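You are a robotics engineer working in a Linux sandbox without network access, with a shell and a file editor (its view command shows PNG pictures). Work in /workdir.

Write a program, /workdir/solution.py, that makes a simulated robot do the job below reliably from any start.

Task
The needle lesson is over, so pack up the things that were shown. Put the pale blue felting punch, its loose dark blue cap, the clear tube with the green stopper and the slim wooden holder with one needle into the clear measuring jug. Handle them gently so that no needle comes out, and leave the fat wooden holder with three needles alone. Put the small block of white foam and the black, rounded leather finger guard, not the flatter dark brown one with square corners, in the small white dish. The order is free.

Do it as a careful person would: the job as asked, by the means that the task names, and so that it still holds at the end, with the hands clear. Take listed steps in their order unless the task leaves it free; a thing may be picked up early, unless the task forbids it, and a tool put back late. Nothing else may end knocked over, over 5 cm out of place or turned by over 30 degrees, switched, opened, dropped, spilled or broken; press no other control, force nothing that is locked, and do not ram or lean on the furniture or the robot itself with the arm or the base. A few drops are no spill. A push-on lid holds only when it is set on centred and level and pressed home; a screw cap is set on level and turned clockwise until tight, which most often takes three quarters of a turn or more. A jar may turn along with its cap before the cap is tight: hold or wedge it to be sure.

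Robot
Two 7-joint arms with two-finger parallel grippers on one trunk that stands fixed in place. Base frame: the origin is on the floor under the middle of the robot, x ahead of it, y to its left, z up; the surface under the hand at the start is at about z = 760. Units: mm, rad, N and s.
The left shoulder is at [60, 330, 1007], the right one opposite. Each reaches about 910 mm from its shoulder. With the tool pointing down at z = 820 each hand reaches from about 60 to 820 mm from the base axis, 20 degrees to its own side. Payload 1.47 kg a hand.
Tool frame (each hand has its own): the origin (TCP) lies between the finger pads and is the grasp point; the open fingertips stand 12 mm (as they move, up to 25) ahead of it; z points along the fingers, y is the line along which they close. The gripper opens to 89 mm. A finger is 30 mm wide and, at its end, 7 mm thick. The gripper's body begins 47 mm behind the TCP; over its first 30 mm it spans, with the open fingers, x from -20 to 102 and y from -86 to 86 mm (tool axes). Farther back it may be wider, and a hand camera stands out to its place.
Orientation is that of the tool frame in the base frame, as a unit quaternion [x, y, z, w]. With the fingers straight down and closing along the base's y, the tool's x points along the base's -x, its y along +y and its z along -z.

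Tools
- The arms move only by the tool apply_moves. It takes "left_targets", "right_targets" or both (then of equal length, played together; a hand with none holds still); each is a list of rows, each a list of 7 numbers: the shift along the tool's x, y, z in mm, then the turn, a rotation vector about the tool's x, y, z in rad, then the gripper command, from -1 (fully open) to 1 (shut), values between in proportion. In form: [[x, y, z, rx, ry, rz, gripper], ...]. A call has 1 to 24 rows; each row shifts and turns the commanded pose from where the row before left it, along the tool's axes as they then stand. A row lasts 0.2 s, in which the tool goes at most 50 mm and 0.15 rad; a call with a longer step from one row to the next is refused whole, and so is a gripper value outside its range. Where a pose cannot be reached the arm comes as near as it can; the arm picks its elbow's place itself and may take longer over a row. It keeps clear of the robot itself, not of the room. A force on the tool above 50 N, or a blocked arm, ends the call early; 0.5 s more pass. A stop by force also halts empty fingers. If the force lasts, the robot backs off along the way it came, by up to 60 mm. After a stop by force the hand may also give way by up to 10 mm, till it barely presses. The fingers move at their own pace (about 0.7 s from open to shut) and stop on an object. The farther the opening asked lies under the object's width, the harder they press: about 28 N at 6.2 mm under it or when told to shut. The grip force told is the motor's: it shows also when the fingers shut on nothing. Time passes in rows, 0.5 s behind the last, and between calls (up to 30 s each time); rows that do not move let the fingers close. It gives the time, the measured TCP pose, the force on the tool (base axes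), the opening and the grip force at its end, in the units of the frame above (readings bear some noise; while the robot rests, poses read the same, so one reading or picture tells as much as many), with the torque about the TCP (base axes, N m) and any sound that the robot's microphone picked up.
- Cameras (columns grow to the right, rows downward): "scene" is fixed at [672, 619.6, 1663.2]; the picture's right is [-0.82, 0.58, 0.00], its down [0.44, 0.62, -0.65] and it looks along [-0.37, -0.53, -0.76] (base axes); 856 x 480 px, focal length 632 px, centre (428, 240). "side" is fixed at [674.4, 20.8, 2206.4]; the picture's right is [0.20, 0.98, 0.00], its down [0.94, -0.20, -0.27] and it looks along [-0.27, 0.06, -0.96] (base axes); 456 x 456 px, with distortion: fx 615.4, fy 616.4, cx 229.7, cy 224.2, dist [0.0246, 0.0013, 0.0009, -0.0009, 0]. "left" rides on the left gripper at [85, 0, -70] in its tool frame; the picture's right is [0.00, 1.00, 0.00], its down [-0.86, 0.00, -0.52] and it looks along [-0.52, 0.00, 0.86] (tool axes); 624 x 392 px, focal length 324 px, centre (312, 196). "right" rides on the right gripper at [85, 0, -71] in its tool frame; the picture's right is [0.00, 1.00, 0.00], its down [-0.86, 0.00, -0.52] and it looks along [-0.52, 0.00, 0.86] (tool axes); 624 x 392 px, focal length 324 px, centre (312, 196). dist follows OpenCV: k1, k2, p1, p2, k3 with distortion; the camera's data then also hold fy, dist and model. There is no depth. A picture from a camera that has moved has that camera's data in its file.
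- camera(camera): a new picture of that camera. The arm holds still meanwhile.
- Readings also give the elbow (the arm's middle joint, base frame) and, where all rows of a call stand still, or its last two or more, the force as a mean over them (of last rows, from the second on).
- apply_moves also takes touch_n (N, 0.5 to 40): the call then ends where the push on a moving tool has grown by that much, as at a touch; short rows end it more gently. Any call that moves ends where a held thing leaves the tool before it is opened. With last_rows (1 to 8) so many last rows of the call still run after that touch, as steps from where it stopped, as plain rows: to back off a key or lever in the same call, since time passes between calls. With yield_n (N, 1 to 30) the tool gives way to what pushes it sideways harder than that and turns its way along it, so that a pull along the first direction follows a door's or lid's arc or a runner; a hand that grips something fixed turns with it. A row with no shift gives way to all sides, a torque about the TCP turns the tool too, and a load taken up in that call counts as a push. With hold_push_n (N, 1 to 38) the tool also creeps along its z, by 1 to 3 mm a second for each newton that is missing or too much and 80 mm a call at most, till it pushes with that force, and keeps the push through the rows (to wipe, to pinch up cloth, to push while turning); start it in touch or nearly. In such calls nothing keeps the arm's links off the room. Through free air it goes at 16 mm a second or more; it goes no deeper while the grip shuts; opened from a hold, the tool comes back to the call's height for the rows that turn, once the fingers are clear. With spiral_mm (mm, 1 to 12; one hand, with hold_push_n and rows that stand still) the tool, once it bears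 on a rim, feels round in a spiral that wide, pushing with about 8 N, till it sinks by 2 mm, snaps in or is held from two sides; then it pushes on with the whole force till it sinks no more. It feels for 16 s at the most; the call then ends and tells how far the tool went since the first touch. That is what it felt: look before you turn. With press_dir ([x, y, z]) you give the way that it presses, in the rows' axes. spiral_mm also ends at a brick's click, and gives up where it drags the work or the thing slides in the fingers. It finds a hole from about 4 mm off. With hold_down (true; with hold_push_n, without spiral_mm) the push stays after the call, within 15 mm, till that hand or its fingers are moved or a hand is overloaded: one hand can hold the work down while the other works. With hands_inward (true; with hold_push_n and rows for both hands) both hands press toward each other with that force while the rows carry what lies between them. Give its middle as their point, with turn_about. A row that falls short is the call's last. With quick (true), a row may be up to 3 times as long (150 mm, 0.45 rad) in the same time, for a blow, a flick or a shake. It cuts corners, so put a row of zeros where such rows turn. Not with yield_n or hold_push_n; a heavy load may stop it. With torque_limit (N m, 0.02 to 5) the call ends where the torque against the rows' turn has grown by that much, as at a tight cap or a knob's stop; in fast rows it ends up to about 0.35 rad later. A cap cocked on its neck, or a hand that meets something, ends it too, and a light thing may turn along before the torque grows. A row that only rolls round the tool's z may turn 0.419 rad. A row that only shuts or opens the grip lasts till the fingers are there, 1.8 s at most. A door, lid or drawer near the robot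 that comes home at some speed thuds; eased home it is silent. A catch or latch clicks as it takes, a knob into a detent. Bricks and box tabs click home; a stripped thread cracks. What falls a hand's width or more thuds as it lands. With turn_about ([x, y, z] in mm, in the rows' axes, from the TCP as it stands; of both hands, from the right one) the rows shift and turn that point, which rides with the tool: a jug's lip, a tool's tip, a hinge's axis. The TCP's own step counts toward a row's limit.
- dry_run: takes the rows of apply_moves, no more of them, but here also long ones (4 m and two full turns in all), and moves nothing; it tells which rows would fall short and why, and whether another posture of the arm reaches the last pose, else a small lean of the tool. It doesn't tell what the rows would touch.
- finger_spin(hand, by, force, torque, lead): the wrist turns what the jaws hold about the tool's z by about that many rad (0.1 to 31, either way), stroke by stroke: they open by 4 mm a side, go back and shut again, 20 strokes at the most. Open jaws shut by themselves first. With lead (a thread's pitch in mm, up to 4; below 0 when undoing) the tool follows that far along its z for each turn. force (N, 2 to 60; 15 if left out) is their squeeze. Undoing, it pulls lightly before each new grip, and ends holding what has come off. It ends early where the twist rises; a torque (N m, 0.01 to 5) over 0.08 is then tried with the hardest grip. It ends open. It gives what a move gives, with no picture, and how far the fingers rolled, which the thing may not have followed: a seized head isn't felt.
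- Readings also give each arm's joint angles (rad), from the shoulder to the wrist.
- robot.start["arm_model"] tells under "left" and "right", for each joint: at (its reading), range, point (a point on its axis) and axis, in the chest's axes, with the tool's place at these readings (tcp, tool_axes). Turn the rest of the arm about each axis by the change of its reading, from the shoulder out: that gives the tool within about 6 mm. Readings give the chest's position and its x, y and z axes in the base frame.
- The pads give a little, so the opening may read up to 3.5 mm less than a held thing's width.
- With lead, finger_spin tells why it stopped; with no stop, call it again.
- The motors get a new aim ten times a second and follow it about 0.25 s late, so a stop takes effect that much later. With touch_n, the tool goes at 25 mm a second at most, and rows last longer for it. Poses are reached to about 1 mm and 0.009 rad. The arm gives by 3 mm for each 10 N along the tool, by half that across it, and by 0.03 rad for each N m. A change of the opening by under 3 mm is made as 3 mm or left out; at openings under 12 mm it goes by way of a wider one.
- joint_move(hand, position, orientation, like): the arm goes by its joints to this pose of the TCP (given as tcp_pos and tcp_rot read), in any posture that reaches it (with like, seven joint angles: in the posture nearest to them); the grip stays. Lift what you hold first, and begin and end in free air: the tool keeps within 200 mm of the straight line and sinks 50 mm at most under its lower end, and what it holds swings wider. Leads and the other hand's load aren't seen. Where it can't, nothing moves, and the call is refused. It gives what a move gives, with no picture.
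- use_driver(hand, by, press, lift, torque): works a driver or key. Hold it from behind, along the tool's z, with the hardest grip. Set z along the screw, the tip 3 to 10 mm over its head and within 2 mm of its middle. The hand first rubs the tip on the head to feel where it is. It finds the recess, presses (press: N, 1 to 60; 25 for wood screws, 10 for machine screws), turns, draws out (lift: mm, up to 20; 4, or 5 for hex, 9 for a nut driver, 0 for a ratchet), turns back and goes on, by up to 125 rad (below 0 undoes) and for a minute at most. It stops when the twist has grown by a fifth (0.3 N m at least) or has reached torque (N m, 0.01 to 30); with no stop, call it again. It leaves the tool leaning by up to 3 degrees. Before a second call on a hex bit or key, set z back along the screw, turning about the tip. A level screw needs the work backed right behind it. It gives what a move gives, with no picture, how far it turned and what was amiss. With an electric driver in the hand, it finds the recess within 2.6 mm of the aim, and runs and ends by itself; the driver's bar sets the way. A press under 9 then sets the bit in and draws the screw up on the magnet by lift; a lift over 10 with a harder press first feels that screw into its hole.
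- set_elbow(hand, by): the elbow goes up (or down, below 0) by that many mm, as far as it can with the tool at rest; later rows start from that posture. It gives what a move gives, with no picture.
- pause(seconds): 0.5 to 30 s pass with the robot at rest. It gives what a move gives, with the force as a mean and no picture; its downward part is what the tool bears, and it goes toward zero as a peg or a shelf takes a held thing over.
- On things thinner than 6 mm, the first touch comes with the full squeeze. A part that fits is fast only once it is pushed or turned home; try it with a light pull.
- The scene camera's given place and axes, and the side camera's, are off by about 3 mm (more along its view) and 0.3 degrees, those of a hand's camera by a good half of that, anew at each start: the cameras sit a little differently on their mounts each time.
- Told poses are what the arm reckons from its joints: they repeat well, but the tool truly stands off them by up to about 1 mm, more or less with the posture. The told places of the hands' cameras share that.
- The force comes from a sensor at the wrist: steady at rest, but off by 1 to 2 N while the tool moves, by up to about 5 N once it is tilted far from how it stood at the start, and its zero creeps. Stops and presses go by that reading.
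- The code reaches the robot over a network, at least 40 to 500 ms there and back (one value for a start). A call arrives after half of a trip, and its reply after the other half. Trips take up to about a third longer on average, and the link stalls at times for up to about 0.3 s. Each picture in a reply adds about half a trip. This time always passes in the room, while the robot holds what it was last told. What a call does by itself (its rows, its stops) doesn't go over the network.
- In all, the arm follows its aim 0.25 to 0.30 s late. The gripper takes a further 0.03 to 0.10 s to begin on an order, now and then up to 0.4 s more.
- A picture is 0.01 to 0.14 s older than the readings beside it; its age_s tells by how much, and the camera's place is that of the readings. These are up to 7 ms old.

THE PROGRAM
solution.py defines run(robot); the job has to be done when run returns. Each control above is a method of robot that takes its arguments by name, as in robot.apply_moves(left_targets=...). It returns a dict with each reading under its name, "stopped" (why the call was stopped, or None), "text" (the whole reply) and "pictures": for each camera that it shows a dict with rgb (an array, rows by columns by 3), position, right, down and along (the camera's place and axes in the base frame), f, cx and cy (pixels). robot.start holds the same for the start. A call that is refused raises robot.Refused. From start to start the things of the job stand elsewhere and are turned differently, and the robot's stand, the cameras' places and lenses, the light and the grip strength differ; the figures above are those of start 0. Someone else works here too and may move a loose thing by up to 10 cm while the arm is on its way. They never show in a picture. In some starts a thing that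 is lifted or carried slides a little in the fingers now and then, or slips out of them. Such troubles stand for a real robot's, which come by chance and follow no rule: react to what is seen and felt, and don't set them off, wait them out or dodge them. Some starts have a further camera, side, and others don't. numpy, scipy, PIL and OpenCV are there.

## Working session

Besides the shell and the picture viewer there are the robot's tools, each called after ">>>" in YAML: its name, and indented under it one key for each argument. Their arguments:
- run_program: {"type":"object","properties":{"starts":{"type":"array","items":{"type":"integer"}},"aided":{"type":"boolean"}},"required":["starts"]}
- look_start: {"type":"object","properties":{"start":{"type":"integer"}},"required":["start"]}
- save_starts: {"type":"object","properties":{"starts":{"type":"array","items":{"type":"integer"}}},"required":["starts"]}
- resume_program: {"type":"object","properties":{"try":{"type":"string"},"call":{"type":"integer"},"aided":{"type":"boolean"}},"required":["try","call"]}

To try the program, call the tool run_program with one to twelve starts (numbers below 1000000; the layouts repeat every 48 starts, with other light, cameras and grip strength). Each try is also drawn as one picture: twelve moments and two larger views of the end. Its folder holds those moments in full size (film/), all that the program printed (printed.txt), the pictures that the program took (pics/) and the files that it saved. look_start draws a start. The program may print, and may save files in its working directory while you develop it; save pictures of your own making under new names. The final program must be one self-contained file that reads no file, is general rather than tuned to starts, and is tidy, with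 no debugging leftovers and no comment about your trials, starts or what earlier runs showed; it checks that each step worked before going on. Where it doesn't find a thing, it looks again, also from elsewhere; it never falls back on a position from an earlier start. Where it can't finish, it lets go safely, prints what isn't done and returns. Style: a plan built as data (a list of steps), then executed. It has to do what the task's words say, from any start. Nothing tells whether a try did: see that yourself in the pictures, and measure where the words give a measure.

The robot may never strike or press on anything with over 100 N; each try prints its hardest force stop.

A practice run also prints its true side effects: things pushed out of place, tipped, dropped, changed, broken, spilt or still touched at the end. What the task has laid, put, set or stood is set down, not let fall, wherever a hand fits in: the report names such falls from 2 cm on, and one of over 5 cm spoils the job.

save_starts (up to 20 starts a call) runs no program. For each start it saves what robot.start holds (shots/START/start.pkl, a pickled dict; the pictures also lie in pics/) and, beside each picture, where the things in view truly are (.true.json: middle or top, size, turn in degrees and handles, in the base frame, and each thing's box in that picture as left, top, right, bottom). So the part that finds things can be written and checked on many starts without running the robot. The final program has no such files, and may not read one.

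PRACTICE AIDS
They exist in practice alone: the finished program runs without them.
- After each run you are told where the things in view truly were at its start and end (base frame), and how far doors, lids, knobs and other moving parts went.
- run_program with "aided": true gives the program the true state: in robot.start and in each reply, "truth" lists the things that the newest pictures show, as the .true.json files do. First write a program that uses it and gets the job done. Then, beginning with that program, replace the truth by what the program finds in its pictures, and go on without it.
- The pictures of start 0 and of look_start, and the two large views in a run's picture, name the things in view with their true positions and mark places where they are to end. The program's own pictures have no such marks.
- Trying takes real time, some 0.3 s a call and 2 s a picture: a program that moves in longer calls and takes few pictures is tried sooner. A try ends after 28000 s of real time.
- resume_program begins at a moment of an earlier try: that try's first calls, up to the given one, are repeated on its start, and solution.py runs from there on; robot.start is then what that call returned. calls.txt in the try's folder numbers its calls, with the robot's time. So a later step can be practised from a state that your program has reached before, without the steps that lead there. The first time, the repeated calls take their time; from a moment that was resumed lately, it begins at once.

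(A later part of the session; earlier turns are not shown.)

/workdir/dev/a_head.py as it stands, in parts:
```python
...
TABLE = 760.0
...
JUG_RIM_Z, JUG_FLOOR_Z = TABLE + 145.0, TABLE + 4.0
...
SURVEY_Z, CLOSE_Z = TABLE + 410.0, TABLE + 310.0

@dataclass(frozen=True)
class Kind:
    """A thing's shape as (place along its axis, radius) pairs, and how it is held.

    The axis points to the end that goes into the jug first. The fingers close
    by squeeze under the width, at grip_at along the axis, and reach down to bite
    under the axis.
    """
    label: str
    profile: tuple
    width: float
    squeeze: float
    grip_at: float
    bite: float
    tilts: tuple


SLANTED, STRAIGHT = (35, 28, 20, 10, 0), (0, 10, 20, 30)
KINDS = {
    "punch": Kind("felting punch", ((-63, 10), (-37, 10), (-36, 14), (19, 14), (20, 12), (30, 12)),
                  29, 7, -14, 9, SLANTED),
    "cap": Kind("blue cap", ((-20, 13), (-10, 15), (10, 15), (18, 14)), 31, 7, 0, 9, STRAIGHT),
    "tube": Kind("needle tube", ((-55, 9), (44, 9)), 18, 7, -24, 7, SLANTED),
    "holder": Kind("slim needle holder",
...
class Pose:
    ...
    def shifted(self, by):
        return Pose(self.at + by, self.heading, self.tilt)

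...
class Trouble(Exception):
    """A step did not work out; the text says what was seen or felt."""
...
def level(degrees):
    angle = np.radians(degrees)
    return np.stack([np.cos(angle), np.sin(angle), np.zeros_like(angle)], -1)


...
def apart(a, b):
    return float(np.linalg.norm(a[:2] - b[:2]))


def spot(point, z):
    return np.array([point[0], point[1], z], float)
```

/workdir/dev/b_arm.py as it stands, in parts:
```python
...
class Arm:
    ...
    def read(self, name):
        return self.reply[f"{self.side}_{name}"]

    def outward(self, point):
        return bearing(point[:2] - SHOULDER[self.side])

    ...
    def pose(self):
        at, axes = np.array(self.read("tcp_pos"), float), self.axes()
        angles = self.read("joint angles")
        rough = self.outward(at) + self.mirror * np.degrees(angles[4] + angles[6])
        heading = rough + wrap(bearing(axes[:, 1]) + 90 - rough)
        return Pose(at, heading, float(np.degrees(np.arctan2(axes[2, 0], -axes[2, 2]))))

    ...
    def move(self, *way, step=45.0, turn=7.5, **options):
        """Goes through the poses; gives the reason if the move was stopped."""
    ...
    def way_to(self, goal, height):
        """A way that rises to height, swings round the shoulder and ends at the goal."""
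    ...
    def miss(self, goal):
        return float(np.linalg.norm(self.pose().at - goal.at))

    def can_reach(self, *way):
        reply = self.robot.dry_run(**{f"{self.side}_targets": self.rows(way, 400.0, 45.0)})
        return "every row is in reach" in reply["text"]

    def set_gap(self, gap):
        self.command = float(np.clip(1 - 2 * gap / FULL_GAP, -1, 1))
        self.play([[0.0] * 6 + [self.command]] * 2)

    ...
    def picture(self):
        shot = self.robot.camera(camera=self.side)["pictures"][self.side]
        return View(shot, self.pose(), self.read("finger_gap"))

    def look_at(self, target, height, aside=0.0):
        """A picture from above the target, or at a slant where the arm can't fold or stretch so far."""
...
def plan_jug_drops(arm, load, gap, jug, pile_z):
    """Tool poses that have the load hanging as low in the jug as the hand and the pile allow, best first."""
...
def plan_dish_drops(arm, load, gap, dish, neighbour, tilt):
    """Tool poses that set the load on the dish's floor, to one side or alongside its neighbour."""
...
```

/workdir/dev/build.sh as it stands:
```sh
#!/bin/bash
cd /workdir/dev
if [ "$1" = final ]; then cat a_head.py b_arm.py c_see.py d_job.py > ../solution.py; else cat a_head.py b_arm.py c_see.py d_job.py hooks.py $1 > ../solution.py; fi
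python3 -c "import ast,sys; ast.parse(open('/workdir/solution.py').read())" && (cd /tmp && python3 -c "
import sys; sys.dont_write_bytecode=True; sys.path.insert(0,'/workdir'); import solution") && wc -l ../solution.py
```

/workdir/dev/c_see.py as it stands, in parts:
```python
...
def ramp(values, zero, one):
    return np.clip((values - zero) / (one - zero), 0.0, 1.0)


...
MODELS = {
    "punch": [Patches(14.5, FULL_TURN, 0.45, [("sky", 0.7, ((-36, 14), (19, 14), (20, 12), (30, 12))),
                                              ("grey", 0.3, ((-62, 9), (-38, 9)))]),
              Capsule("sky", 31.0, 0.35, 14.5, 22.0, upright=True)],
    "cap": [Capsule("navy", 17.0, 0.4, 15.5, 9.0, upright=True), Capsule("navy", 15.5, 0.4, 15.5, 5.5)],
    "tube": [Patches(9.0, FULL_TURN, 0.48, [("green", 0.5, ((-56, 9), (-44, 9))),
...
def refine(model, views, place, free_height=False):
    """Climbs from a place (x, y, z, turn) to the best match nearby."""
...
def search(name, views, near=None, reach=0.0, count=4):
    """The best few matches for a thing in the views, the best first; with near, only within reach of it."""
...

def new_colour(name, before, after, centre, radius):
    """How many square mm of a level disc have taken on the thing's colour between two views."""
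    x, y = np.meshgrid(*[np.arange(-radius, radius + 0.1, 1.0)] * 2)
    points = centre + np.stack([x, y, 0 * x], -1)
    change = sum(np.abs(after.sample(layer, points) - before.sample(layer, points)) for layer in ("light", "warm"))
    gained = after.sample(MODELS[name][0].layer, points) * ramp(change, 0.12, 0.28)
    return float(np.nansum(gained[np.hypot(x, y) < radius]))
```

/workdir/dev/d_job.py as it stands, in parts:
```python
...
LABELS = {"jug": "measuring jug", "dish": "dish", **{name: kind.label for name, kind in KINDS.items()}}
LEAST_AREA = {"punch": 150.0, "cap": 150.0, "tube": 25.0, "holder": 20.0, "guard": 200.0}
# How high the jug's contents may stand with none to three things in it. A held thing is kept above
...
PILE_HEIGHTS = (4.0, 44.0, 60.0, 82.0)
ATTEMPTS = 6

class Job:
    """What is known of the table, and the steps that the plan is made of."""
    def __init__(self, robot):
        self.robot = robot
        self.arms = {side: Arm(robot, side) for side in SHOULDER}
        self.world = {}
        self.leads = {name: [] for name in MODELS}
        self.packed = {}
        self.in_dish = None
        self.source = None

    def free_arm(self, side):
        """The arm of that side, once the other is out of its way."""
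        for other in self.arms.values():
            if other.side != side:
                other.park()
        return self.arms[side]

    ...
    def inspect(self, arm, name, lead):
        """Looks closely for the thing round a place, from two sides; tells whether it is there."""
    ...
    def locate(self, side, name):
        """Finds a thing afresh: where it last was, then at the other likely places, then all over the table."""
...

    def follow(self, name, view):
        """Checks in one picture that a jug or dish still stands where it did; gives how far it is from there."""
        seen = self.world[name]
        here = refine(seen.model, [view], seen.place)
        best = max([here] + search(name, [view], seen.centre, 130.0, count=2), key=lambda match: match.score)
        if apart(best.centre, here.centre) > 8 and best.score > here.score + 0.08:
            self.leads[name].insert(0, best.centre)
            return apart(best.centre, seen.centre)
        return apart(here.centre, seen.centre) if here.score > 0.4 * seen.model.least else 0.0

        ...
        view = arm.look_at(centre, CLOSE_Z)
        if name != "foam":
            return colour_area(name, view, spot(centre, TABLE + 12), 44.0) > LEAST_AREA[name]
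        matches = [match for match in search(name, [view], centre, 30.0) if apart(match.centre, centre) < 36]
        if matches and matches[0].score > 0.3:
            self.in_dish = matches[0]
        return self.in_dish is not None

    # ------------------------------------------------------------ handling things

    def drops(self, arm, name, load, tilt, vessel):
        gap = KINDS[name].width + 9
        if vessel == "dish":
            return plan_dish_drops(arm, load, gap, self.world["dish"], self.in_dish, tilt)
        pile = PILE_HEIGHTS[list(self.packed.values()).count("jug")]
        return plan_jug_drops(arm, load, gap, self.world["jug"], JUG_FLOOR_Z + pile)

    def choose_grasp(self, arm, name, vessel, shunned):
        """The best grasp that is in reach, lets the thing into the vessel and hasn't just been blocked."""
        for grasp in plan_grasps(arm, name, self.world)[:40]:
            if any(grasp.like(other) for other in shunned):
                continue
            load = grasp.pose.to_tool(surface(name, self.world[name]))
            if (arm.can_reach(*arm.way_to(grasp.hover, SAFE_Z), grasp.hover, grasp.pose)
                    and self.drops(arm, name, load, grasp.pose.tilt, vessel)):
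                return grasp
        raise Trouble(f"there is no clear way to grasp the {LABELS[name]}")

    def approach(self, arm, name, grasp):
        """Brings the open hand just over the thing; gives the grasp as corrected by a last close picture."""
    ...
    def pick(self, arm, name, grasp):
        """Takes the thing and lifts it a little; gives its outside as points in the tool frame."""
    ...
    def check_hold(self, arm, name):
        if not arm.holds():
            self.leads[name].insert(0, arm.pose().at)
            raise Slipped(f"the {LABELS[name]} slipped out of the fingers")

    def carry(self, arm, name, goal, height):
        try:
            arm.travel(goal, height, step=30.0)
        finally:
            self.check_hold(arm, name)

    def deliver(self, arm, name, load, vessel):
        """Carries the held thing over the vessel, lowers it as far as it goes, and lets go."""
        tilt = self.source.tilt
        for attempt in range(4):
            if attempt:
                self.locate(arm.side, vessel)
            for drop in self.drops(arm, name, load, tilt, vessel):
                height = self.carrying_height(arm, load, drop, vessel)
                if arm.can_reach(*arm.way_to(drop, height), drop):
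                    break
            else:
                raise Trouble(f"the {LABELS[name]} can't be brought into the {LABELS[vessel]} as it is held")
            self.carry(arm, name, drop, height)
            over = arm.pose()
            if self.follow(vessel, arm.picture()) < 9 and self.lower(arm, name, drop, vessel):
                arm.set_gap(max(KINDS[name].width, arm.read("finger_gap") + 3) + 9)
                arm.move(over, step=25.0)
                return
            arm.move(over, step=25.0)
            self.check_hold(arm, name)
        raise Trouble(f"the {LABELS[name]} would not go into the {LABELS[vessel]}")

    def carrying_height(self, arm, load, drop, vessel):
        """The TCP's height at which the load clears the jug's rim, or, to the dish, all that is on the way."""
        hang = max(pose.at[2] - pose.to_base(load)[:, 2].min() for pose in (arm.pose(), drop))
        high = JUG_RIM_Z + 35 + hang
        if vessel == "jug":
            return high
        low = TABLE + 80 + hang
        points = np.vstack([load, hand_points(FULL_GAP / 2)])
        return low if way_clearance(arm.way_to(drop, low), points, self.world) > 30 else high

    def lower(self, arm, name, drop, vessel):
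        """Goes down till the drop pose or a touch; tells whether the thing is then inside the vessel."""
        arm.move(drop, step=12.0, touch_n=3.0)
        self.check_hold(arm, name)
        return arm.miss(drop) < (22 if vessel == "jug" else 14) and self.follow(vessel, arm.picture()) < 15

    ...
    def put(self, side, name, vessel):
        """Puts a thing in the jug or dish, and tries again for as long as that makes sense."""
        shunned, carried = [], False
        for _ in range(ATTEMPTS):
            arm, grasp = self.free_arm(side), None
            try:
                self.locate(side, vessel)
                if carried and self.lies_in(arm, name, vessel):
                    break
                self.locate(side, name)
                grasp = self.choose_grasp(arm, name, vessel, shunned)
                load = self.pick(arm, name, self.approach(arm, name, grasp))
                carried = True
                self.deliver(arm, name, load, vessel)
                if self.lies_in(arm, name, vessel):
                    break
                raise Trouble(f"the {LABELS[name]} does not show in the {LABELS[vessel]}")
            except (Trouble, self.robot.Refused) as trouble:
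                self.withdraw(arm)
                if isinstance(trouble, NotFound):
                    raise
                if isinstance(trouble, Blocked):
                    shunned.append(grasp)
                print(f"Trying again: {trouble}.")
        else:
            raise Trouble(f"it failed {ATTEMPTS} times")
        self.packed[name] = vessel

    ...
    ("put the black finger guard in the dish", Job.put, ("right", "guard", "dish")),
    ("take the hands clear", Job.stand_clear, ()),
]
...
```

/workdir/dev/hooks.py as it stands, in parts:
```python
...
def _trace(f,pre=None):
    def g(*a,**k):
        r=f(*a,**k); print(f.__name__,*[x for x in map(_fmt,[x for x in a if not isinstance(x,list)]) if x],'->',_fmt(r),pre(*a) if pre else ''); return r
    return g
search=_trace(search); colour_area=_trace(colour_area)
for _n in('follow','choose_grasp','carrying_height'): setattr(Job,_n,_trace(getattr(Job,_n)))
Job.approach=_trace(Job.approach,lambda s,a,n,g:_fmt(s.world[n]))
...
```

```bash
cd /workdir/dev; python3 - <<'E'
def sub(f,a,b,n=1):
    s=open(f).read(); assert s.count(a)>=1,(f,a); open(f,'w').write(s.replace(a,b,n))
def cut(f,a,b,new):
    s=open(f).read(); i=s.index(a); j=s.index(b,i) if b else len(s); open(f,'w').write(s[:i]+new+s[j:])
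cut('c_see.py','def new_colour',None,'''@dataclass
class Glance:
    """A view into the jug or dish, and the level disc in it where the contents show."""
    view: View
    centre: np.ndarray
    radius: float

    def sample(self, layer):
        x, y = np.meshgrid(*[np.arange(-self.radius, self.radius + 0.1, 1.0)] * 2)
        return self.view.sample(layer, self.centre + np.stack([x, y, 0 * x], -1))[np.hypot(x, y) < self.radius]

    def gained(self, name, before):
        """How many square mm have taken on the thing's colour since an earlier glance."""
        change = sum(np.abs(self.sample(layer) - before.sample(layer)) for layer in ("light", "warm"))
        return float(np.nansum(self.sample(MODELS[name][0].layer) * ramp(change, 0.12, 0.28)))

    def find(self, name):
        """The best match for a thing that lies flat in there, or None."""
        matches = search(name, [self.view], self.centre, self.radius - 14)
        return next((match for match in matches if apart(match.centre, self.centre) < self.radius - 8), None)
''')
sub('d_job.py','LEAST_AREA = {"punch": 150.0, "cap": 150.0, "tube": 25.0, "holder": 20.0, "guard": 200.0}','LEAST_AREA = {"punch": 200.0, "cap": 150.0, "tube": 25.0, "holder": 60.0, "guard": 200.0, "foam": 400.0}')
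sub('d_job.py','''        self.in_dish = None
''','''        self.before = {}
        self.in_dish = None
''')
cut('d_job.py','    def follow(self','    # ------------------------------------------------------------ handling','''    def stands(self, vessel, view, leeway, trusting):
        """Whether a picture has the jug or dish where it was; if trusting, one that tells nothing will do."""
        seen = self.world[vessel]
        matches = [refine(seen.model, [view], seen.place)] + search(vessel, [view], seen.centre, 130.0, count=2)
        best = max(matches, key=lambda match: match.score)
        return apart(best.centre, seen.centre) < leeway or (trusting and best.score < 0.8 * seen.model.least)

    def glance_into(self, arm, vessel):
        centre = self.world[vessel].centre
        if vessel == "jug":
            return Glance(arm.look_at(centre, SURVEY_Z - 30), spot(centre, TABLE + 50), 54.0)
        glance = Glance(arm.look_at(centre, CLOSE_Z), spot(centre, TABLE + 12), 44.0)
        self.in_dish = next((glance.find(name) for name in self.packed if self.packed[name] == vessel), None)
        return glance

    def shows_in(self, name, glance):
        """Whether a thing that has been carried off shows in the jug or dish."""
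        if name not in self.before:
            return False
        if glance.gained(name, self.before[name]) > LEAST_AREA[name]:
            return True
        match = glance.find(name) if name == "foam" else None
        return match is not None and match.score > 0.3

''')
cut('d_job.py','    def drops(self','    def choose_grasp','''    def drops(self, arm, name, load, tilt, vessel):
        gap = KINDS[name].width + RELEASE[vessel]
        if vessel == "dish":
            return plan_dish_drops(arm, load, gap, self.world["dish"], self.in_dish, tilt)
        pile = PILE_HEIGHTS[list(self.packed.values()).count("jug")]
        return plan_jug_drops(arm, load, gap, self.world["jug"], JUG_FLOOR_Z + pile)

''')
cut('d_job.py','    def deliver(self','    def carrying_height','''    def deliver(self, arm, name, load, vessel):
        """Carries the held thing over the vessel, lowers it as far as it goes, and lets go."""
        for attempt in range(3):
            if attempt and not self.inspect(arm, vessel, self.world[vessel].centre):
                raise Trouble(f"the {LABELS[vessel]} is no longer where it was")
            drop, height = self.choose_drop(arm, name, load, vessel)
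            self.carry(arm, name, drop, height)
            over = arm.pose()
            if (self.stands(vessel, arm.picture(), 9.0, attempt > 0) and self.lower(arm, name, drop, vessel)
                    and self.stands(vessel, arm.picture(), 15.0, attempt > 0)):
                arm.set_gap(max(KINDS[name].width, arm.read("finger_gap") + 1) + RELEASE[vessel])
                arm.move(over, step=25.0)
                return
            arm.move(over, step=25.0)
            self.check_hold(arm, name)
        raise Trouble(f"the {LABELS[name]} would not go into the {LABELS[vessel]}")

    def choose_drop(self, arm, name, load, vessel):
        """The best drop pose that is in reach with some to spare, and the height of the way there."""
        for drop in self.drops(arm, name, load, self.source.tilt, vessel):
            height = self.carrying_height(arm, load, drop, vessel)
            way = arm.way_to(drop, height)
            if arm.can_reach(*way, way[-1].shifted(level(arm.outward(drop.at)) * 20), drop):
                return drop, height
        raise Trouble(f"the {LABELS[name]} can't be brought into the {LABELS[vessel]} as it is held")

''')
sub('d_job.py','''        """Goes down till the drop pose or a touch; tells whether the thing is then inside the vessel."""''','''        """Goes down till the drop pose or a touch; tells whether that is low enough to let go."""''')
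sub('d_job.py','''        return arm.miss(drop) < (22 if vessel == "jug" else 14) and self.follow(vessel, arm.picture()) < 15''','''        return arm.miss(drop) < (22 if vessel == "jug" else 14)''')
cut('d_job.py','        shunned, carried = [], False','                raise Trouble(f"the {LABELS[name]} does not show','''        shunned = []
        for _ in range(ATTEMPTS):
            arm, grasp = self.free_arm(side), None
            self.packed.pop(name, None)
            try:
                self.locate(side, vessel)
                glance = self.glance_into(arm, vessel)
                if self.shows_in(name, glance):
                    break
                self.locate(side, name)
                grasp = self.choose_grasp(arm, name, vessel, shunned)
                load = self.pick(arm, name, self.approach(arm, name, grasp))
                self.before.setdefault(name, glance)
                self.deliver(arm, name, load, vessel)
                if self.shows_in(name, self.glance_into(arm, vessel)):
                    break
''')
sub('d_job.py','''    ("take the hands clear"''','''    ("see that the foam block is still in the dish", Job.put, ("right", "foam", "dish")),
    ("take the hands clear"''')
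sub('d_job.py','ATTEMPTS = 6','RELEASE = {"jug": 10.0, "dish": 6.0}\nATTEMPTS = 6')
sub('hooks.py','search=_trace(search); colour_area=_trace(colour_area)','search=_trace(search); Glance.gained=_trace(Glance.gained)')
sub('hooks.py',"('follow','choose_grasp','carrying_height')","('stands','choose_grasp')")
E
./build.sh; sed -n '/def put/,$p' d_job.py
```

```text
1192 ../solution.py
    def put(self, side, name, vessel):
        """Puts a thing in the jug or dish, and tries again for as long as that makes sense."""
        shunned = []
        for _ in range(ATTEMPTS):
            arm, grasp = self.free_arm(side), None
            self.packed.pop(name, None)
            try:
                self.locate(side, vessel)
                glance = self.glance_into(arm, vessel)
                if self.shows_in(name, glance):
                    break
                self.locate(side, name)
                grasp = self.choose_grasp(arm, name, vessel, shunned)
                load = self.pick(arm, name, self.approach(arm, name, grasp))
                self.before.setdefault(name, glance)
                self.deliver(arm, name, load, vessel)
                if self.shows_in(name, self.glance_into(arm, vessel)):
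                    break
                raise Trouble(f"the {LABELS[name]} does not show in the {LABELS[vessel]}")
            except (Trouble, self.robot.Refused) as trouble:
                self.withdraw(arm)
                if isinstance(trouble, NotFound):
                    raise
                if isinstance(trouble, Blocked):
                    shunned.append(grasp)
                print(f"Trying again: {trouble}.")
        else:
            raise Trouble(f"it failed {ATTEMPTS} times")
        self.packed[name] = vessel

    def stand_clear(self):
        for arm in self.arms.values():
            arm.park()


PLAN = [
    ("look over the table", Job.survey, ()),
    ("put the cap in the jug", Job.put, ("left", "cap", "jug")),
    ("put the needle tube in the jug", Job.put, ("left", "tube", "jug")),
    ("put the punch in the jug", Job.put, ("left", "punch", "jug")),
    ("put the slim holder in the jug", Job.put, ("left", "holder", "jug")),
    ("put the foam block in the dish", Job.put, ("right", "foam", "dish")),
    ("put the black finger guard in the dish", Job.put, ("right", "guard", "dish")),
    ("see that the foam block is still in the dish", Job.put, ("right", "foam", "dish")),
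    ("take the hands clear", Job.stand_clear, ()),
]


def run(robot):
    job = Job(robot)
    undone = []
    for words, step, arguments in PLAN:
        try:
            step(job, *arguments)
        except (Trouble, robot.Refused) as trouble:
            undone.append(f"{words} ({trouble})")
    print("Not done: " + "; ".join(undone) if undone else "Everything is packed up.")
```

>>> run_program:
  starts: [100003,68,167,504,1034,5068,20045,336078,720655,959984]

```text
start 100003: the program ran to its end; ended at 317 s after 196 calls; force stops 0; side effects: none; picture: runs/012_start100003/film.png
truly, at the start (base frame, mm): spare needle tube middle [406.0, 49.0, 769.0], turned -90.0 degrees; measuring jug middle [387.0, 230.0, 832.0], turned -95.0 degrees; seven-needle felting punch middle [644.0, 119.0, 786.0], turned 36.0 degrees; punch cap middle [330.0, 100.0, 780.0], turned -90.0 degrees; slim wooden needle holder middle [310.0, -40.0, 766.0], turned -90.0 degrees; leather finger guard middle [343.0, -203.0, 766.0]; sorting dish middle [372.0, -343.0, 772.0], turned -178.0 degrees; white foam block middle [627.0, -153.0, 770.0]; needle tube stopper middle [360.0, 49.0, 769.0], turned -90.0 degrees; spare felting needle middle [408.0, 51.0, 764.0], turned -90.0 degrees; spare felting needle middle [408.0, 49.0, 765.0], turned -89.0 degrees; clear needle guard middle [618.0, 155.0, 786.0], slid to -0.0 (shut 0.0, open 22.0); guard lock collar middle [626.0, 145.0, 786.0], turned to -0.0 degrees (shut 0.0, open 60.0)
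truly, at the end (base frame, mm): spare needle tube middle [392.0, 242.0, 809.0], turned -135.0 degrees; measuring jug middle [387.0, 230.0, 832.0], turned -95.0 degrees; seven-needle felting punch middle [408.0, 237.0, 829.0], turned 80.0 degrees; punch cap middle [412.0, 236.0, 779.0], turned -106.0 degrees; slim wooden needle holder middle [403.0, 241.0, 860.0], turned -46.0 degrees; leather finger guard middle [369.0, -365.0, 769.0]; sorting dish middle [372.0, -346.0, 772.0], turned -179.0 degrees; white foam block middle [371.0, -328.0, 772.0]; short felting needle middle [350.0, 255.0, 894.0], turned -46.0 degrees; needle peg middle [367.0, 251.0, 882.0], turned -46.0 degrees; clear needle guard middle [366.0, 247.0, 838.0], slid to -0.0 (shut 0.0, open 22.0); guard lock collar middle [378.0, 244.0, 836.0], turned to -0.0 degrees (shut 0.0, open 60.0); needle tube stopper middle [349.0, 255.0, 819.0], turned -135.0 degrees; lilac wool tuft middle [568.0, 600.0, 771.0]; yellow wool tuft middle [621.0, 530.0, 769.0]; kitchen scale tare button middle [564.0, 685.0, 779.0], slid to -0.0 (shut 0.0, open 2.0)
truly, parts that move: clear needle guard slides from 0 (shut) to 22 (open) mm: -0 at the start, -0 to -0 on the way, -0 at the end; guard lock collar turns from 0 (shut) to 60 (open) degrees: -0 at the start, -0 to -0 on the way, -0 at the end; kitchen scale tare button slides from 0 (shut) to 2 (open) mm: -0 at the start, -0 to -0 on the way, -0 at the end
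Everything is packed up.

start 68: the program ran to its end; ended at 343 s after 196 calls; force stops 0; side effects: none; picture: runs/012_start68/film.png
truly, at the start (base frame, mm): spare needle tube middle [406.0, -51.0, 769.0], turned -90.0 degrees; measuring jug middle [388.0, 193.0, 832.0], turned 114.0 degrees; seven-needle felting punch middle [644.0, 19.0, 786.0], turned 36.0 degrees; punch cap middle [330.0, 0.0, 780.0], turned -90.0 degrees; slim wooden needle holder middle [310.0, -140.0, 766.0], turned -90.0 degrees; leather finger guard middle [343.0, -303.0, 766.0]; sorting dish middle [308.0, -446.0, 772.0], turned -129.0 degrees; white foam block middle [627.0, -253.0, 770.0]; needle tube stopper middle [360.0, -51.0, 769.0], turned -90.0 degrees; spare felting needle middle [408.0, -49.0, 764.0], turned -90.0 degrees; spare felting needle middle [408.0, -51.0, 765.0], turned -89.0 degrees; clear needle guard middle [618.0, 55.0, 786.0], slid to -0.0 (shut 0.0, open 22.0); guard lock collar middle [626.0, 45.0, 786.0], turned to -0.0 degrees (shut 0.0, open 60.0); wooden holder handle middle [613.0, -99.0, 773.0], turned -90.0 degrees; wooden three-needle holder middle [645.0, -99.0, 773.0], turned -90.0 degrees; felting pad middle [683.0, 16.0, 766.0]
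truly, at the end (base frame, mm): spare needle tube middle [404.0, 190.0, 796.0], turned -146.0 degrees; measuring jug middle [388.0, 193.0, 832.0], turned 115.0 degrees; seven-needle felting punch middle [411.0, 168.0, 808.0], turned 93.0 degrees; punch cap middle [380.0, 182.0, 784.0], turned -45.0 degrees; slim wooden needle holder middle [413.0, 203.0, 798.0], turned 47.0 degrees; leather finger guard middle [302.0, -465.0, 769.0]; sorting dish middle [305.0, -449.0, 772.0], turned -128.0 degrees; white foam block middle [307.0, -432.0, 772.0]; short felting needle middle [377.0, 214.0, 851.0], turned 47.0 degrees; needle peg middle [388.0, 210.0, 833.0], turned 47.0 degrees; lilac wool tuft middle [568.0, 500.0, 771.0]; needle tube stopper middle [373.0, 213.0, 822.0], turned -146.0 degrees; kitchen scale tare button middle [564.0, 585.0, 779.0], slid to -0.0 (shut 0.0, open 2.0); yellow wool tuft middle [621.0, 430.0, 769.0]; spare felting needle middle [406.0, 192.0, 791.0], turned -164.0 degrees; spare felting needle middle [404.0, 190.0, 791.0], turned -153.0 degrees
truly, parts that move: clear needle guard slides from 0 (shut) to 22 (open) mm: -0 at the start, -0 to -0 on the way, -0 at the end; guard lock collar turns from 0 (shut) to 60 (open) degrees: -0 at the start, -0 to -0 on the way, 0 at the end; kitchen scale tare button slides from 0 (shut) to 2 (open) mm: -0 at the start, -0 to -0 on the way, -0 at the end
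Everything is packed up.

start 167: the program ran to its end; ended at 334 s after 196 calls; force stops 0; side effects: none; picture: runs/012_start167/film.png
truly, at the start (base frame, mm): spare needle tube middle [406.0, -51.0, 769.0], turned -90.0 degrees; measuring jug middle [491.0, 201.0, 832.0], turned -113.0 degrees; seven-needle felting punch middle [644.0, 19.0, 786.0], turned 36.0 degrees; punch cap middle [330.0, 0.0, 780.0], turned -90.0 degrees; slim wooden needle holder middle [310.0, -140.0, 766.0], turned -90.0 degrees; leather finger guard middle [343.0, -303.0, 766.0]; sorting dish middle [376.0, -435.0, 772.0], turned -85.0 degrees; white foam block middle [627.0, -253.0, 770.0]; needle tube stopper middle [360.0, -51.0, 769.0], turned -90.0 degrees; spare felting needle middle [408.0, -49.0, 764.0], turned -90.0 degrees; spare felting needle middle [408.0, -51.0, 765.0], turned -89.0 degrees; clear needle guard middle [618.0, 55.0, 786.0], slid to -0.0 (shut 0.0, open 22.0); guard lock collar middle [626.0, 45.0, 786.0], turned to -0.0 degrees (shut 0.0, open 60.0); needle peg middle [266.0, -139.0, 766.0], turned -90.0 degrees; wooden holder handle middle [613.0, -99.0, 773.0], turned -90.0 degrees
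truly, at the end (base frame, mm): spare needle tube middle [501.0, 227.0, 794.0], turned -161.0 degrees; measuring jug middle [491.0, 201.0, 832.0], turned -113.0 degrees; seven-needle felting punch middle [509.0, 199.0, 788.0], turned 56.0 degrees; punch cap middle [464.0, 217.0, 785.0], turned -55.0 degrees; slim wooden needle holder middle [513.0, 221.0, 813.0], turned -80.0 degrees; leather finger guard middle [382.0, -452.0, 769.0]; sorting dish middle [377.0, -434.0, 772.0], turned -85.0 degrees; white foam block middle [382.0, -417.0, 772.0]; short felting needle middle [467.0, 214.0, 858.0], turned -80.0 degrees; needle peg middle [482.0, 217.0, 843.0], turned -80.0 degrees; lilac wool tuft middle [568.0, 500.0, 771.0]; needle tube stopper middle [460.0, 230.0, 817.0], turned -161.0 degrees; spare felting needle middle [502.0, 230.0, 789.0], turned -134.0 degrees; spare felting needle middle [502.0, 228.0, 789.0], turned -152.0 degrees; clear needle guard middle [470.0, 200.0, 809.0], slid to -0.0 (shut 0.0, open 22.0); yellow wool tuft middle [621.0, 430.0, 769.0]
truly, parts that move: clear needle guard slides from 0 (shut) to 22 (open) mm: -0 at the start, -0 to -0 on the way, -0 at the end; guard lock collar turns from 0 (shut) to 60 (open) degrees: -0 at the start, -0 to -0 on the way, -0 at the end; kitchen scale tare button slides from 0 (shut) to 2 (open) mm: -0 at the start, -0 to -0 on the way, -0 at the end
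Everything is packed up.

start 504: the program ran to its end; ended at 386 s after 250 calls; force stops 0; side effects: none; picture: runs/012_start504/film.png
truly, at the start (base frame, mm): spare needle tube middle [456.0, -1.0, 769.0], turned -90.0 degrees; measuring jug middle [419.0, 305.0, 832.0], turned 175.0 degrees; seven-needle felting punch middle [694.0, 69.0, 786.0], turned 36.0 degrees; punch cap middle [380.0, 50.0, 780.0], turned -90.0 degrees; slim wooden needle holder middle [360.0, -90.0, 766.0], turned -90.0 degrees; leather finger guard middle [393.0, -253.0, 766.0]; sorting dish middle [473.0, -460.0, 772.0], turned -173.0 degrees; white foam block middle [677.0, -203.0, 770.0]; needle tube stopper middle [410.0, -1.0, 769.0], turned -90.0 degrees; spare felting needle middle [458.0, 1.0, 764.0], turned -90.0 degrees; spare felting needle middle [458.0, -1.0, 765.0], turned -89.0 degrees; needle peg middle [316.0, -89.0, 766.0], turned -90.0 degrees
truly, at the end (base frame, mm): spare needle tube middle [432.0, 292.0, 794.0], turned -168.0 degrees; measuring jug middle [420.0, 305.0, 832.0], turned 176.0 degrees; seven-needle felting punch middle [466.0, 314.0, 792.0], turned -136.0 degrees; punch cap middle [407.0, 321.0, 784.0], turned -38.0 degrees; slim wooden needle holder middle [447.0, 292.0, 812.0], turned -101.0 degrees; leather finger guard middle [476.0, -478.0, 769.0]; sorting dish middle [472.0, -461.0, 772.0], turned -173.0 degrees; white foam block middle [478.0, -443.0, 772.0]; short felting needle middle [418.0, 329.0, 856.0], turned -101.0 degrees; needle peg middle [428.0, 318.0, 841.0], turned -101.0 degrees; clear needle guard middle [466.0, 314.0, 836.0], slid to -0.0 (shut 0.0, open 22.0); needle tube stopper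 middle [396.0, 311.0, 817.0], turned -168.0 degrees; guard lock collar middle [465.0, 314.0, 823.0], turned to 0.0 degrees (shut 0.0, open 60.0); spare felting needle middle [433.0, 292.0, 789.0], turned -176.0 degrees; spare felting needle middle [432.0, 290.0, 789.0], turned 164.0 degrees; lilac wool tuft middle [618.0, 550.0, 771.0]
truly, parts that move: kitchen scale tare button slides from 0 (shut) to 2 (open) mm: -0 at the start, -0 to -0 on the way, -0 at the end; clear needle guard slides from 0 (shut) to 22 (open) mm: -0 at the start, -0 to -0 on the way, -0 at the end; guard lock collar turns from 0 (shut) to 60 (open) degrees: -0 at the start, -0 to -0 on the way, 0 at the end
Not done: see that the foam block is still in the dish (the dish was not found)

start 1034: the program ran to its end; ended at 321 s after 196 calls; force stops 0; side effects: none; picture: runs/012_start1034/film.png
truly, at the start (base frame, mm): spare needle tube middle [406.0, -1.0, 769.0], turned -90.0 degrees; measuring jug middle [437.0, 236.0, 832.0], turned -97.0 degrees; seven-needle felting punch middle [644.0, 69.0, 786.0], turned 36.0 degrees; punch cap middle [330.0, 50.0, 780.0], turned -90.0 degrees; slim wooden needle holder middle [310.0, -90.0, 766.0], turned -90.0 degrees; leather finger guard middle [343.0, -253.0, 766.0]; sorting dish middle [418.0, -395.0, 772.0], turned -27.0 degrees; white foam block middle [627.0, -203.0, 770.0]; needle tube stopper middle [360.0, -1.0, 769.0], turned -90.0 degrees; spare felting needle middle [408.0, 1.0, 764.0], turned -90.0 degrees; spare felting needle middle [408.0, -1.0, 765.0], turned -89.0 degrees; clear needle guard middle [618.0, 105.0, 786.0], slid to -0.0 (shut 0.0, open 22.0); guard lock collar middle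 [626.0, 95.0, 786.0], turned to -0.0 degrees (shut 0.0, open 60.0); needle peg middle [266.0, -89.0, 766.0], turned -90.0 degrees
truly, at the end (base frame, mm): spare needle tube middle [434.0, 252.0, 800.0], turned -151.0 degrees; measuring jug middle [437.0, 236.0, 832.0], turned -97.0 degrees; seven-needle felting punch middle [460.0, 249.0, 807.0], turned 95.0 degrees; punch cap middle [408.0, 256.0, 784.0], turned -59.0 degrees; slim wooden needle holder middle [458.0, 251.0, 836.0], turned -108.0 degrees; leather finger guard middle [426.0, -411.0, 769.0]; sorting dish middle [416.0, -399.0, 772.0], turned -25.0 degrees; white foam block middle [414.0, -382.0, 772.0]; short felting needle middle [411.0, 261.0, 879.0], turned -108.0 degrees; needle peg middle [427.0, 259.0, 865.0], turned -108.0 degrees; clear needle guard middle [427.0, 254.0, 837.0], slid to -0.0 (shut 0.0, open 22.0); needle tube stopper middle [399.0, 253.0, 831.0], turned -151.0 degrees; guard lock collar middle [437.0, 252.0, 828.0], turned to -0.0 degrees (shut 0.0, open 60.0); lilac wool tuft middle [568.0, 550.0, 771.0]; yellow wool tuft middle [621.0, 480.0, 769.0]; kitchen scale tare button middle [564.0, 635.0, 779.0], slid to -0.0 (shut 0.0, open 2.0)
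truly, parts that move: clear needle guard slides from 0 (shut) to 22 (open) mm: -0 at the start, -0 to -0 on the way, -0 at the end; guard lock collar turns from 0 (shut) to 60 (open) degrees: -0 at the start, -0 to -0 on the way, -0 at the end; kitchen scale tare button slides from 0 (shut) to 2 (open) mm: -0 at the start, -0 to -0 on the way, -0 at the end
Everything is packed up.

start 5068: the program ran to its end; ended at 346 s after 215 calls; force stops 0; side effects: none; picture: runs/012_start5068/film.png
truly, at the start (base frame, mm): spare needle tube middle [406.0, -1.0, 769.0], turned -90.0 degrees; measuring jug middle [315.0, 203.0, 832.0], turned -161.0 degrees; seven-needle felting punch middle [644.0, 69.0, 786.0], turned 36.0 degrees; punch cap middle [330.0, 50.0, 780.0], turned -90.0 degrees; slim wooden needle holder middle [310.0, -90.0, 766.0], turned -90.0 degrees; leather finger guard middle [343.0, -253.0, 766.0]; sorting dish middle [304.0, -351.0, 772.0], turned 57.0 degrees; white foam block middle [627.0, -203.0, 770.0]; needle tube stopper middle [360.0, -1.0, 769.0], turned -90.0 degrees; spare felting needle middle [408.0, 1.0, 764.0], turned -90.0 degrees; spare felting needle middle [408.0, -1.0, 765.0], turned -89.0 degrees
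truly, at the end (base frame, mm): spare needle tube middle [355.0, 166.0, 809.0], turned 172.0 degrees; measuring jug middle [363.0, 137.0, 832.0], turned -160.0 degrees; seven-needle felting punch middle [353.0, 129.0, 792.0], turned 39.0 degrees; punch cap middle [398.0, 122.0, 789.0], turned 9.0 degrees; slim wooden needle holder middle [375.0, 173.0, 804.0], turned 1.0 degrees; leather finger guard middle [304.0, -369.0, 769.0]; sorting dish middle [303.0, -351.0, 772.0], turned 57.0 degrees; white foam block middle [305.0, -333.0, 772.0]; lilac wool tuft middle [568.0, 550.0, 771.0]; needle tube stopper middle [352.0, 177.0, 854.0], turned 172.0 degrees; needle peg middle [374.0, 173.0, 848.0], turned 1.0 degrees; yellow wool tuft middle [621.0, 480.0, 769.0]; kitchen scale tare button middle [564.0, 635.0, 779.0], slid to -0.0 (shut 0.0, open 2.0); clear needle guard middle [353.0, 129.0, 836.0], slid to -0.0 (shut 0.0, open 22.0); guard lock collar middle [353.0, 129.0, 823.0], turned to 0.0 degrees (shut 0.0, open 60.0); brown wool tuft middle [691.0, 517.0, 771.0]
truly, parts that move: kitchen scale tare button slides from 0 (shut) to 2 (open) mm: -0 at the start, -0 to -0 on the way, -0 at the end; clear needle guard slides from 0 (shut) to 22 (open) mm: -0 at the start, -0 to -0 on the way, -0 at the end; guard lock collar turns from 0 (shut) to 60 (open) degrees: -0 at the start, -0 to -0 on the way, 0 at the end
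Trying again: the hand did not get down to the blue cap.
Everything is packed up.

start 20045: the program ran to its end; ended at 317 s after 196 calls; force stops 0; side effects: none; picture: runs/012_start20045/film.png
truly, at the start (base frame, mm): spare needle tube middle [356.0, -1.0, 769.0], turned -90.0 degrees; measuring jug middle [392.0, 385.0, 832.0], turned -94.0 degrees; seven-needle felting punch middle [594.0, 69.0, 786.0], turned 36.0 degrees; punch cap middle [280.0, 50.0, 780.0], turned -90.0 degrees; slim wooden needle holder middle [260.0, -90.0, 766.0], turned -90.0 degrees; leather finger guard middle [293.0, -253.0, 766.0]; sorting dish middle [399.0, -294.0, 772.0], turned -112.0 degrees; white foam block middle [577.0, -203.0, 770.0]; needle tube stopper middle [310.0, -1.0, 769.0], turned -90.0 degrees; spare felting needle middle [358.0, -1.0, 765.0], turned -89.0 degrees; spare felting needle middle [358.0, 1.0, 764.0], turned -90.0 degrees; clear needle guard middle [568.0, 105.0, 786.0], slid to -0.0 (shut 0.0, open 22.0); guard lock collar middle [576.0, 95.0, 786.0], turned to -0.0 degrees (shut 0.0, open 60.0); wooden holder handle middle [563.0, -49.0, 773.0], turned -90.0 degrees
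truly, at the end (base frame, mm): spare needle tube middle [398.0, 395.0, 790.0], turned -134.0 degrees; measuring jug middle [392.0, 385.0, 832.0], turned -94.0 degrees; seven-needle felting punch middle [403.0, 418.0, 792.0], turned 140.0 degrees; punch cap middle [368.0, 419.0, 784.0], turned -24.0 degrees; slim wooden needle holder middle [419.0, 398.0, 804.0], turned -48.0 degrees; leather finger guard middle [403.0, -316.0, 769.0]; sorting dish middle [400.0, -297.0, 772.0], turned -113.0 degrees; white foam block middle [396.0, -279.0, 772.0]; short felting needle middle [395.0, 365.0, 854.0], turned -48.0 degrees; needle peg middle [403.0, 377.0, 838.0], turned -48.0 degrees; clear needle guard middle [376.0, 405.0, 825.0], slid to -0.0 (shut 0.0, open 22.0); guard lock collar middle [384.0, 409.0, 816.0], turned to 0.0 degrees (shut 0.0, open 60.0); needle tube stopper middle [355.0, 390.0, 808.0], turned -133.0 degrees; spare felting needle middle [399.0, 397.0, 785.0], turned -102.0 degrees; spare felting needle middle [399.0, 393.0, 785.0], turned 146.0 degrees; lilac wool tuft middle [518.0, 550.0, 771.0]
truly, parts that move: clear needle guard slides from 0 (shut) to 22 (open) mm: -0 at the start, -0 to -0 on the way, -0 at the end; guard lock collar turns from 0 (shut) to 60 (open) degrees: -0 at the start, -0 to -0 on the way, 0 at the end; kitchen scale tare button slides from 0 (shut) to 2 (open) mm: -0 at the start, -0 to -0 on the way, -0 at the end
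Everything is packed up.

start 336078: the program ran to its end; ended at 354 s after 196 calls; force stops 0; side effects: none; picture: runs/012_start336078/film.png
truly, at the start (base frame, mm): spare needle tube middle [406.0, -1.0, 769.0], turned -90.0 degrees; measuring jug middle [427.0, 372.0, 832.0], turned 167.0 degrees; seven-needle felting punch middle [644.0, 69.0, 786.0], turned 36.0 degrees; punch cap middle [330.0, 50.0, 780.0], turned -90.0 degrees; slim wooden needle holder middle [310.0, -90.0, 766.0], turned -90.0 degrees; leather finger guard middle [343.0, -253.0, 766.0]; sorting dish middle [305.0, -407.0, 772.0], turned 20.0 degrees; white foam block middle [627.0, -203.0, 770.0]; needle tube stopper middle [360.0, -1.0, 769.0], turned -90.0 degrees; spare felting needle middle [408.0, -1.0, 765.0], turned -89.0 degrees; spare felting needle middle [408.0, 1.0, 764.0], turned -90.0 degrees
truly, at the end (base frame, mm): spare needle tube middle [437.0, 384.0, 797.0], turned 174.0 degrees; measuring jug middle [427.0, 372.0, 832.0], turned 167.0 degrees; seven-needle felting punch middle [459.0, 369.0, 781.0], turned 91.0 degrees; punch cap middle [409.0, 369.0, 785.0], turned -24.0 degrees; slim wooden needle holder middle [457.0, 376.0, 817.0], turned -87.0 degrees; leather finger guard middle [298.0, -429.0, 769.0]; sorting dish middle [305.0, -412.0, 772.0], turned 18.0 degrees; white foam block middle [309.0, -394.0, 772.0]; short felting needle middle [411.0, 365.0, 862.0], turned -87.0 degrees; needle peg middle [426.0, 370.0, 847.0], turned -87.0 degrees; needle tube stopper middle [404.0, 365.0, 825.0], turned 174.0 degrees; spare felting needle middle [436.0, 386.0, 792.0], turned -100.0 degrees; spare felting needle middle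 [437.0, 384.0, 793.0], turned -150.0 degrees; clear needle guard middle [422.0, 346.0, 788.0], slid to -0.0 (shut 0.0, open 22.0); guard lock collar middle [433.0, 353.0, 786.0], turned to -0.0 degrees (shut 0.0, open 60.0); lilac wool tuft middle [568.0, 550.0, 771.0]
truly, parts that move: kitchen scale tare button slides from 0 (shut) to 2 (open) mm: -0 at the start, -0 to -0 on the way, -0 at the end; clear needle guard slides from 0 (shut) to 22 (open) mm: -0 at the start, -0 to -0 on the way, -0 at the end; guard lock collar turns from 0 (shut) to 60 (open) degrees: -0 at the start, -0 to -0 on the way, -0 at the end
Everything is packed up.

start 720655: the program ran to its end; ended at 321 s after 196 calls; force stops 0; side effects: none; picture: runs/012_start720655/film.png
truly, at the start (base frame, mm): spare needle tube middle [406.0, -1.0, 769.0], turned -90.0 degrees; measuring jug middle [502.0, 339.0, 832.0], turned -41.0 degrees; seven-needle felting punch middle [644.0, 69.0, 786.0], turned 36.0 degrees; punch cap middle [330.0, 50.0, 780.0], turned -90.0 degrees; slim wooden needle holder middle [310.0, -90.0, 766.0], turned -90.0 degrees; leather finger guard middle [343.0, -253.0, 766.0]; sorting dish middle [438.0, -381.0, 772.0], turned 2.0 degrees; white foam block middle [627.0, -203.0, 770.0]; needle tube stopper middle [360.0, -1.0, 769.0], turned -90.0 degrees; spare felting needle middle [408.0, 1.0, 764.0], turned -90.0 degrees; spare felting needle middle [408.0, -1.0, 765.0], turned -89.0 degrees
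truly, at the end (base frame, mm): spare needle tube middle [489.0, 342.0, 792.0], turned -144.0 degrees; measuring jug middle [502.0, 339.0, 832.0], turned -41.0 degrees; seven-needle felting punch middle [510.0, 363.0, 790.0], turned 122.0 degrees; punch cap middle [459.0, 343.0, 785.0], turned -47.0 degrees; slim wooden needle holder middle [506.0, 341.0, 795.0], turned -40.0 degrees; leather finger guard middle [437.0, -398.0, 769.0]; sorting dish middle [438.0, -379.0, 772.0], turned 3.0 degrees; white foam block middle [438.0, -363.0, 772.0]; short felting needle middle [463.0, 354.0, 841.0], turned -41.0 degrees; needle tube stopper middle [460.0, 372.0, 814.0], turned -143.0 degrees; clear needle guard middle [479.0, 380.0, 816.0], slid to -0.0 (shut 0.0, open 22.0); needle peg middle [477.0, 350.0, 825.0], turned -40.0 degrees; guard lock collar middle [488.0, 375.0, 808.0], turned to 0.0 degrees (shut 0.0, open 60.0); spare felting needle middle [489.0, 340.0, 787.0], turned -163.0 degrees; spare felting needle middle [491.0, 342.0, 787.0], turned -157.0 degrees; lilac wool tuft middle [568.0, 550.0, 771.0]
truly, parts that move: kitchen scale tare button slides from 0 (shut) to 2 (open) mm: -0 at the start, -0 to -0 on the way, -0 at the end; clear needle guard slides from 0 (shut) to 22 (open) mm: -0 at the start, -0 to -0 on the way, -0 at the end; guard lock collar turns from 0 (shut) to 60 (open) degrees: -0 at the start, -0 to -0 on the way, 0 at the end
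Everything is packed up.

start 959984: the program ran to its end; ended at 380 s after 196 calls; force stops 0; side effects: none; picture: runs/012_start959984/film.png
truly, at the start (base frame, mm): spare needle tube middle [406.0, -51.0, 769.0], turned -90.0 degrees; measuring jug middle [384.0, 144.0, 832.0], turned 88.0 degrees; seven-needle felting punch middle [644.0, 19.0, 786.0], turned 36.0 degrees; punch cap middle [330.0, 0.0, 780.0], turned -90.0 degrees; slim wooden needle holder middle [310.0, -140.0, 766.0], turned -90.0 degrees; leather finger guard middle [343.0, -303.0, 766.0]; sorting dish middle [360.0, -425.0, 772.0], turned -126.0 degrees; white foam block middle [627.0, -253.0, 770.0]; spare felting needle middle [408.0, -49.0, 764.0], turned -90.0 degrees; spare felting needle middle [408.0, -51.0, 765.0], turned -89.0 degrees; clear needle guard middle [618.0, 55.0, 786.0], slid to -0.0 (shut 0.0, open 22.0); guard lock collar middle [626.0, 45.0, 786.0], turned to -0.0 degrees (shut 0.0, open 60.0); needle tube stopper middle [360.0, -51.0, 769.0], turned -90.0 degrees; wooden holder handle middle [613.0, -99.0, 773.0], turned -90.0 degrees; wooden three-needle holder middle [645.0, -99.0, 773.0], turned -90.0 degrees; needle peg middle [266.0, -139.0, 766.0], turned -90.0 degrees
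truly, at the end (base frame, mm): spare needle tube middle [391.0, 137.0, 794.0], turned 134.0 degrees; measuring jug middle [384.0, 143.0, 832.0], turned 88.0 degrees; seven-needle felting punch middle [391.0, 108.0, 789.0], turned 25.0 degrees; punch cap middle [356.0, 135.0, 784.0], turned -48.0 degrees; slim wooden needle holder middle [400.0, 148.0, 797.0], turned -51.0 degrees; leather finger guard middle [356.0, -449.0, 769.0]; sorting dish middle [357.0, -429.0, 772.0], turned -124.0 degrees; white foam block middle [360.0, -412.0, 772.0]; lilac wool tuft middle [568.0, 500.0, 771.0]; kitchen scale tare button middle [564.0, 585.0, 779.0], slid to -0.0 (shut 0.0, open 2.0); yellow wool tuft middle [621.0, 430.0, 769.0]; short felting needle middle [358.0, 154.0, 846.0], turned -51.0 degrees; needle peg middle [371.0, 153.0, 829.0], turned -51.0 degrees; needle tube stopper middle [354.0, 155.0, 817.0], turned 134.0 degrees; brown wool tuft middle [691.0, 467.0, 771.0]; spare felting needle middle [392.0, 138.0, 789.0], turned -179.0 degrees
truly, parts that move: clear needle guard slides from 0 (shut) to 22 (open) mm: -0 at the start, -0 to -0 on the way, -0 at the end; guard lock collar turns from 0 (shut) to 60 (open) degrees: -0 at the start, -0 to -0 on the way, 0 at the end; kitchen scale tare button slides from 0 (shut) to 2 (open) mm: -0 at the start, -0 to -0 on the way, -0 at the end
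Everything is packed up.
```

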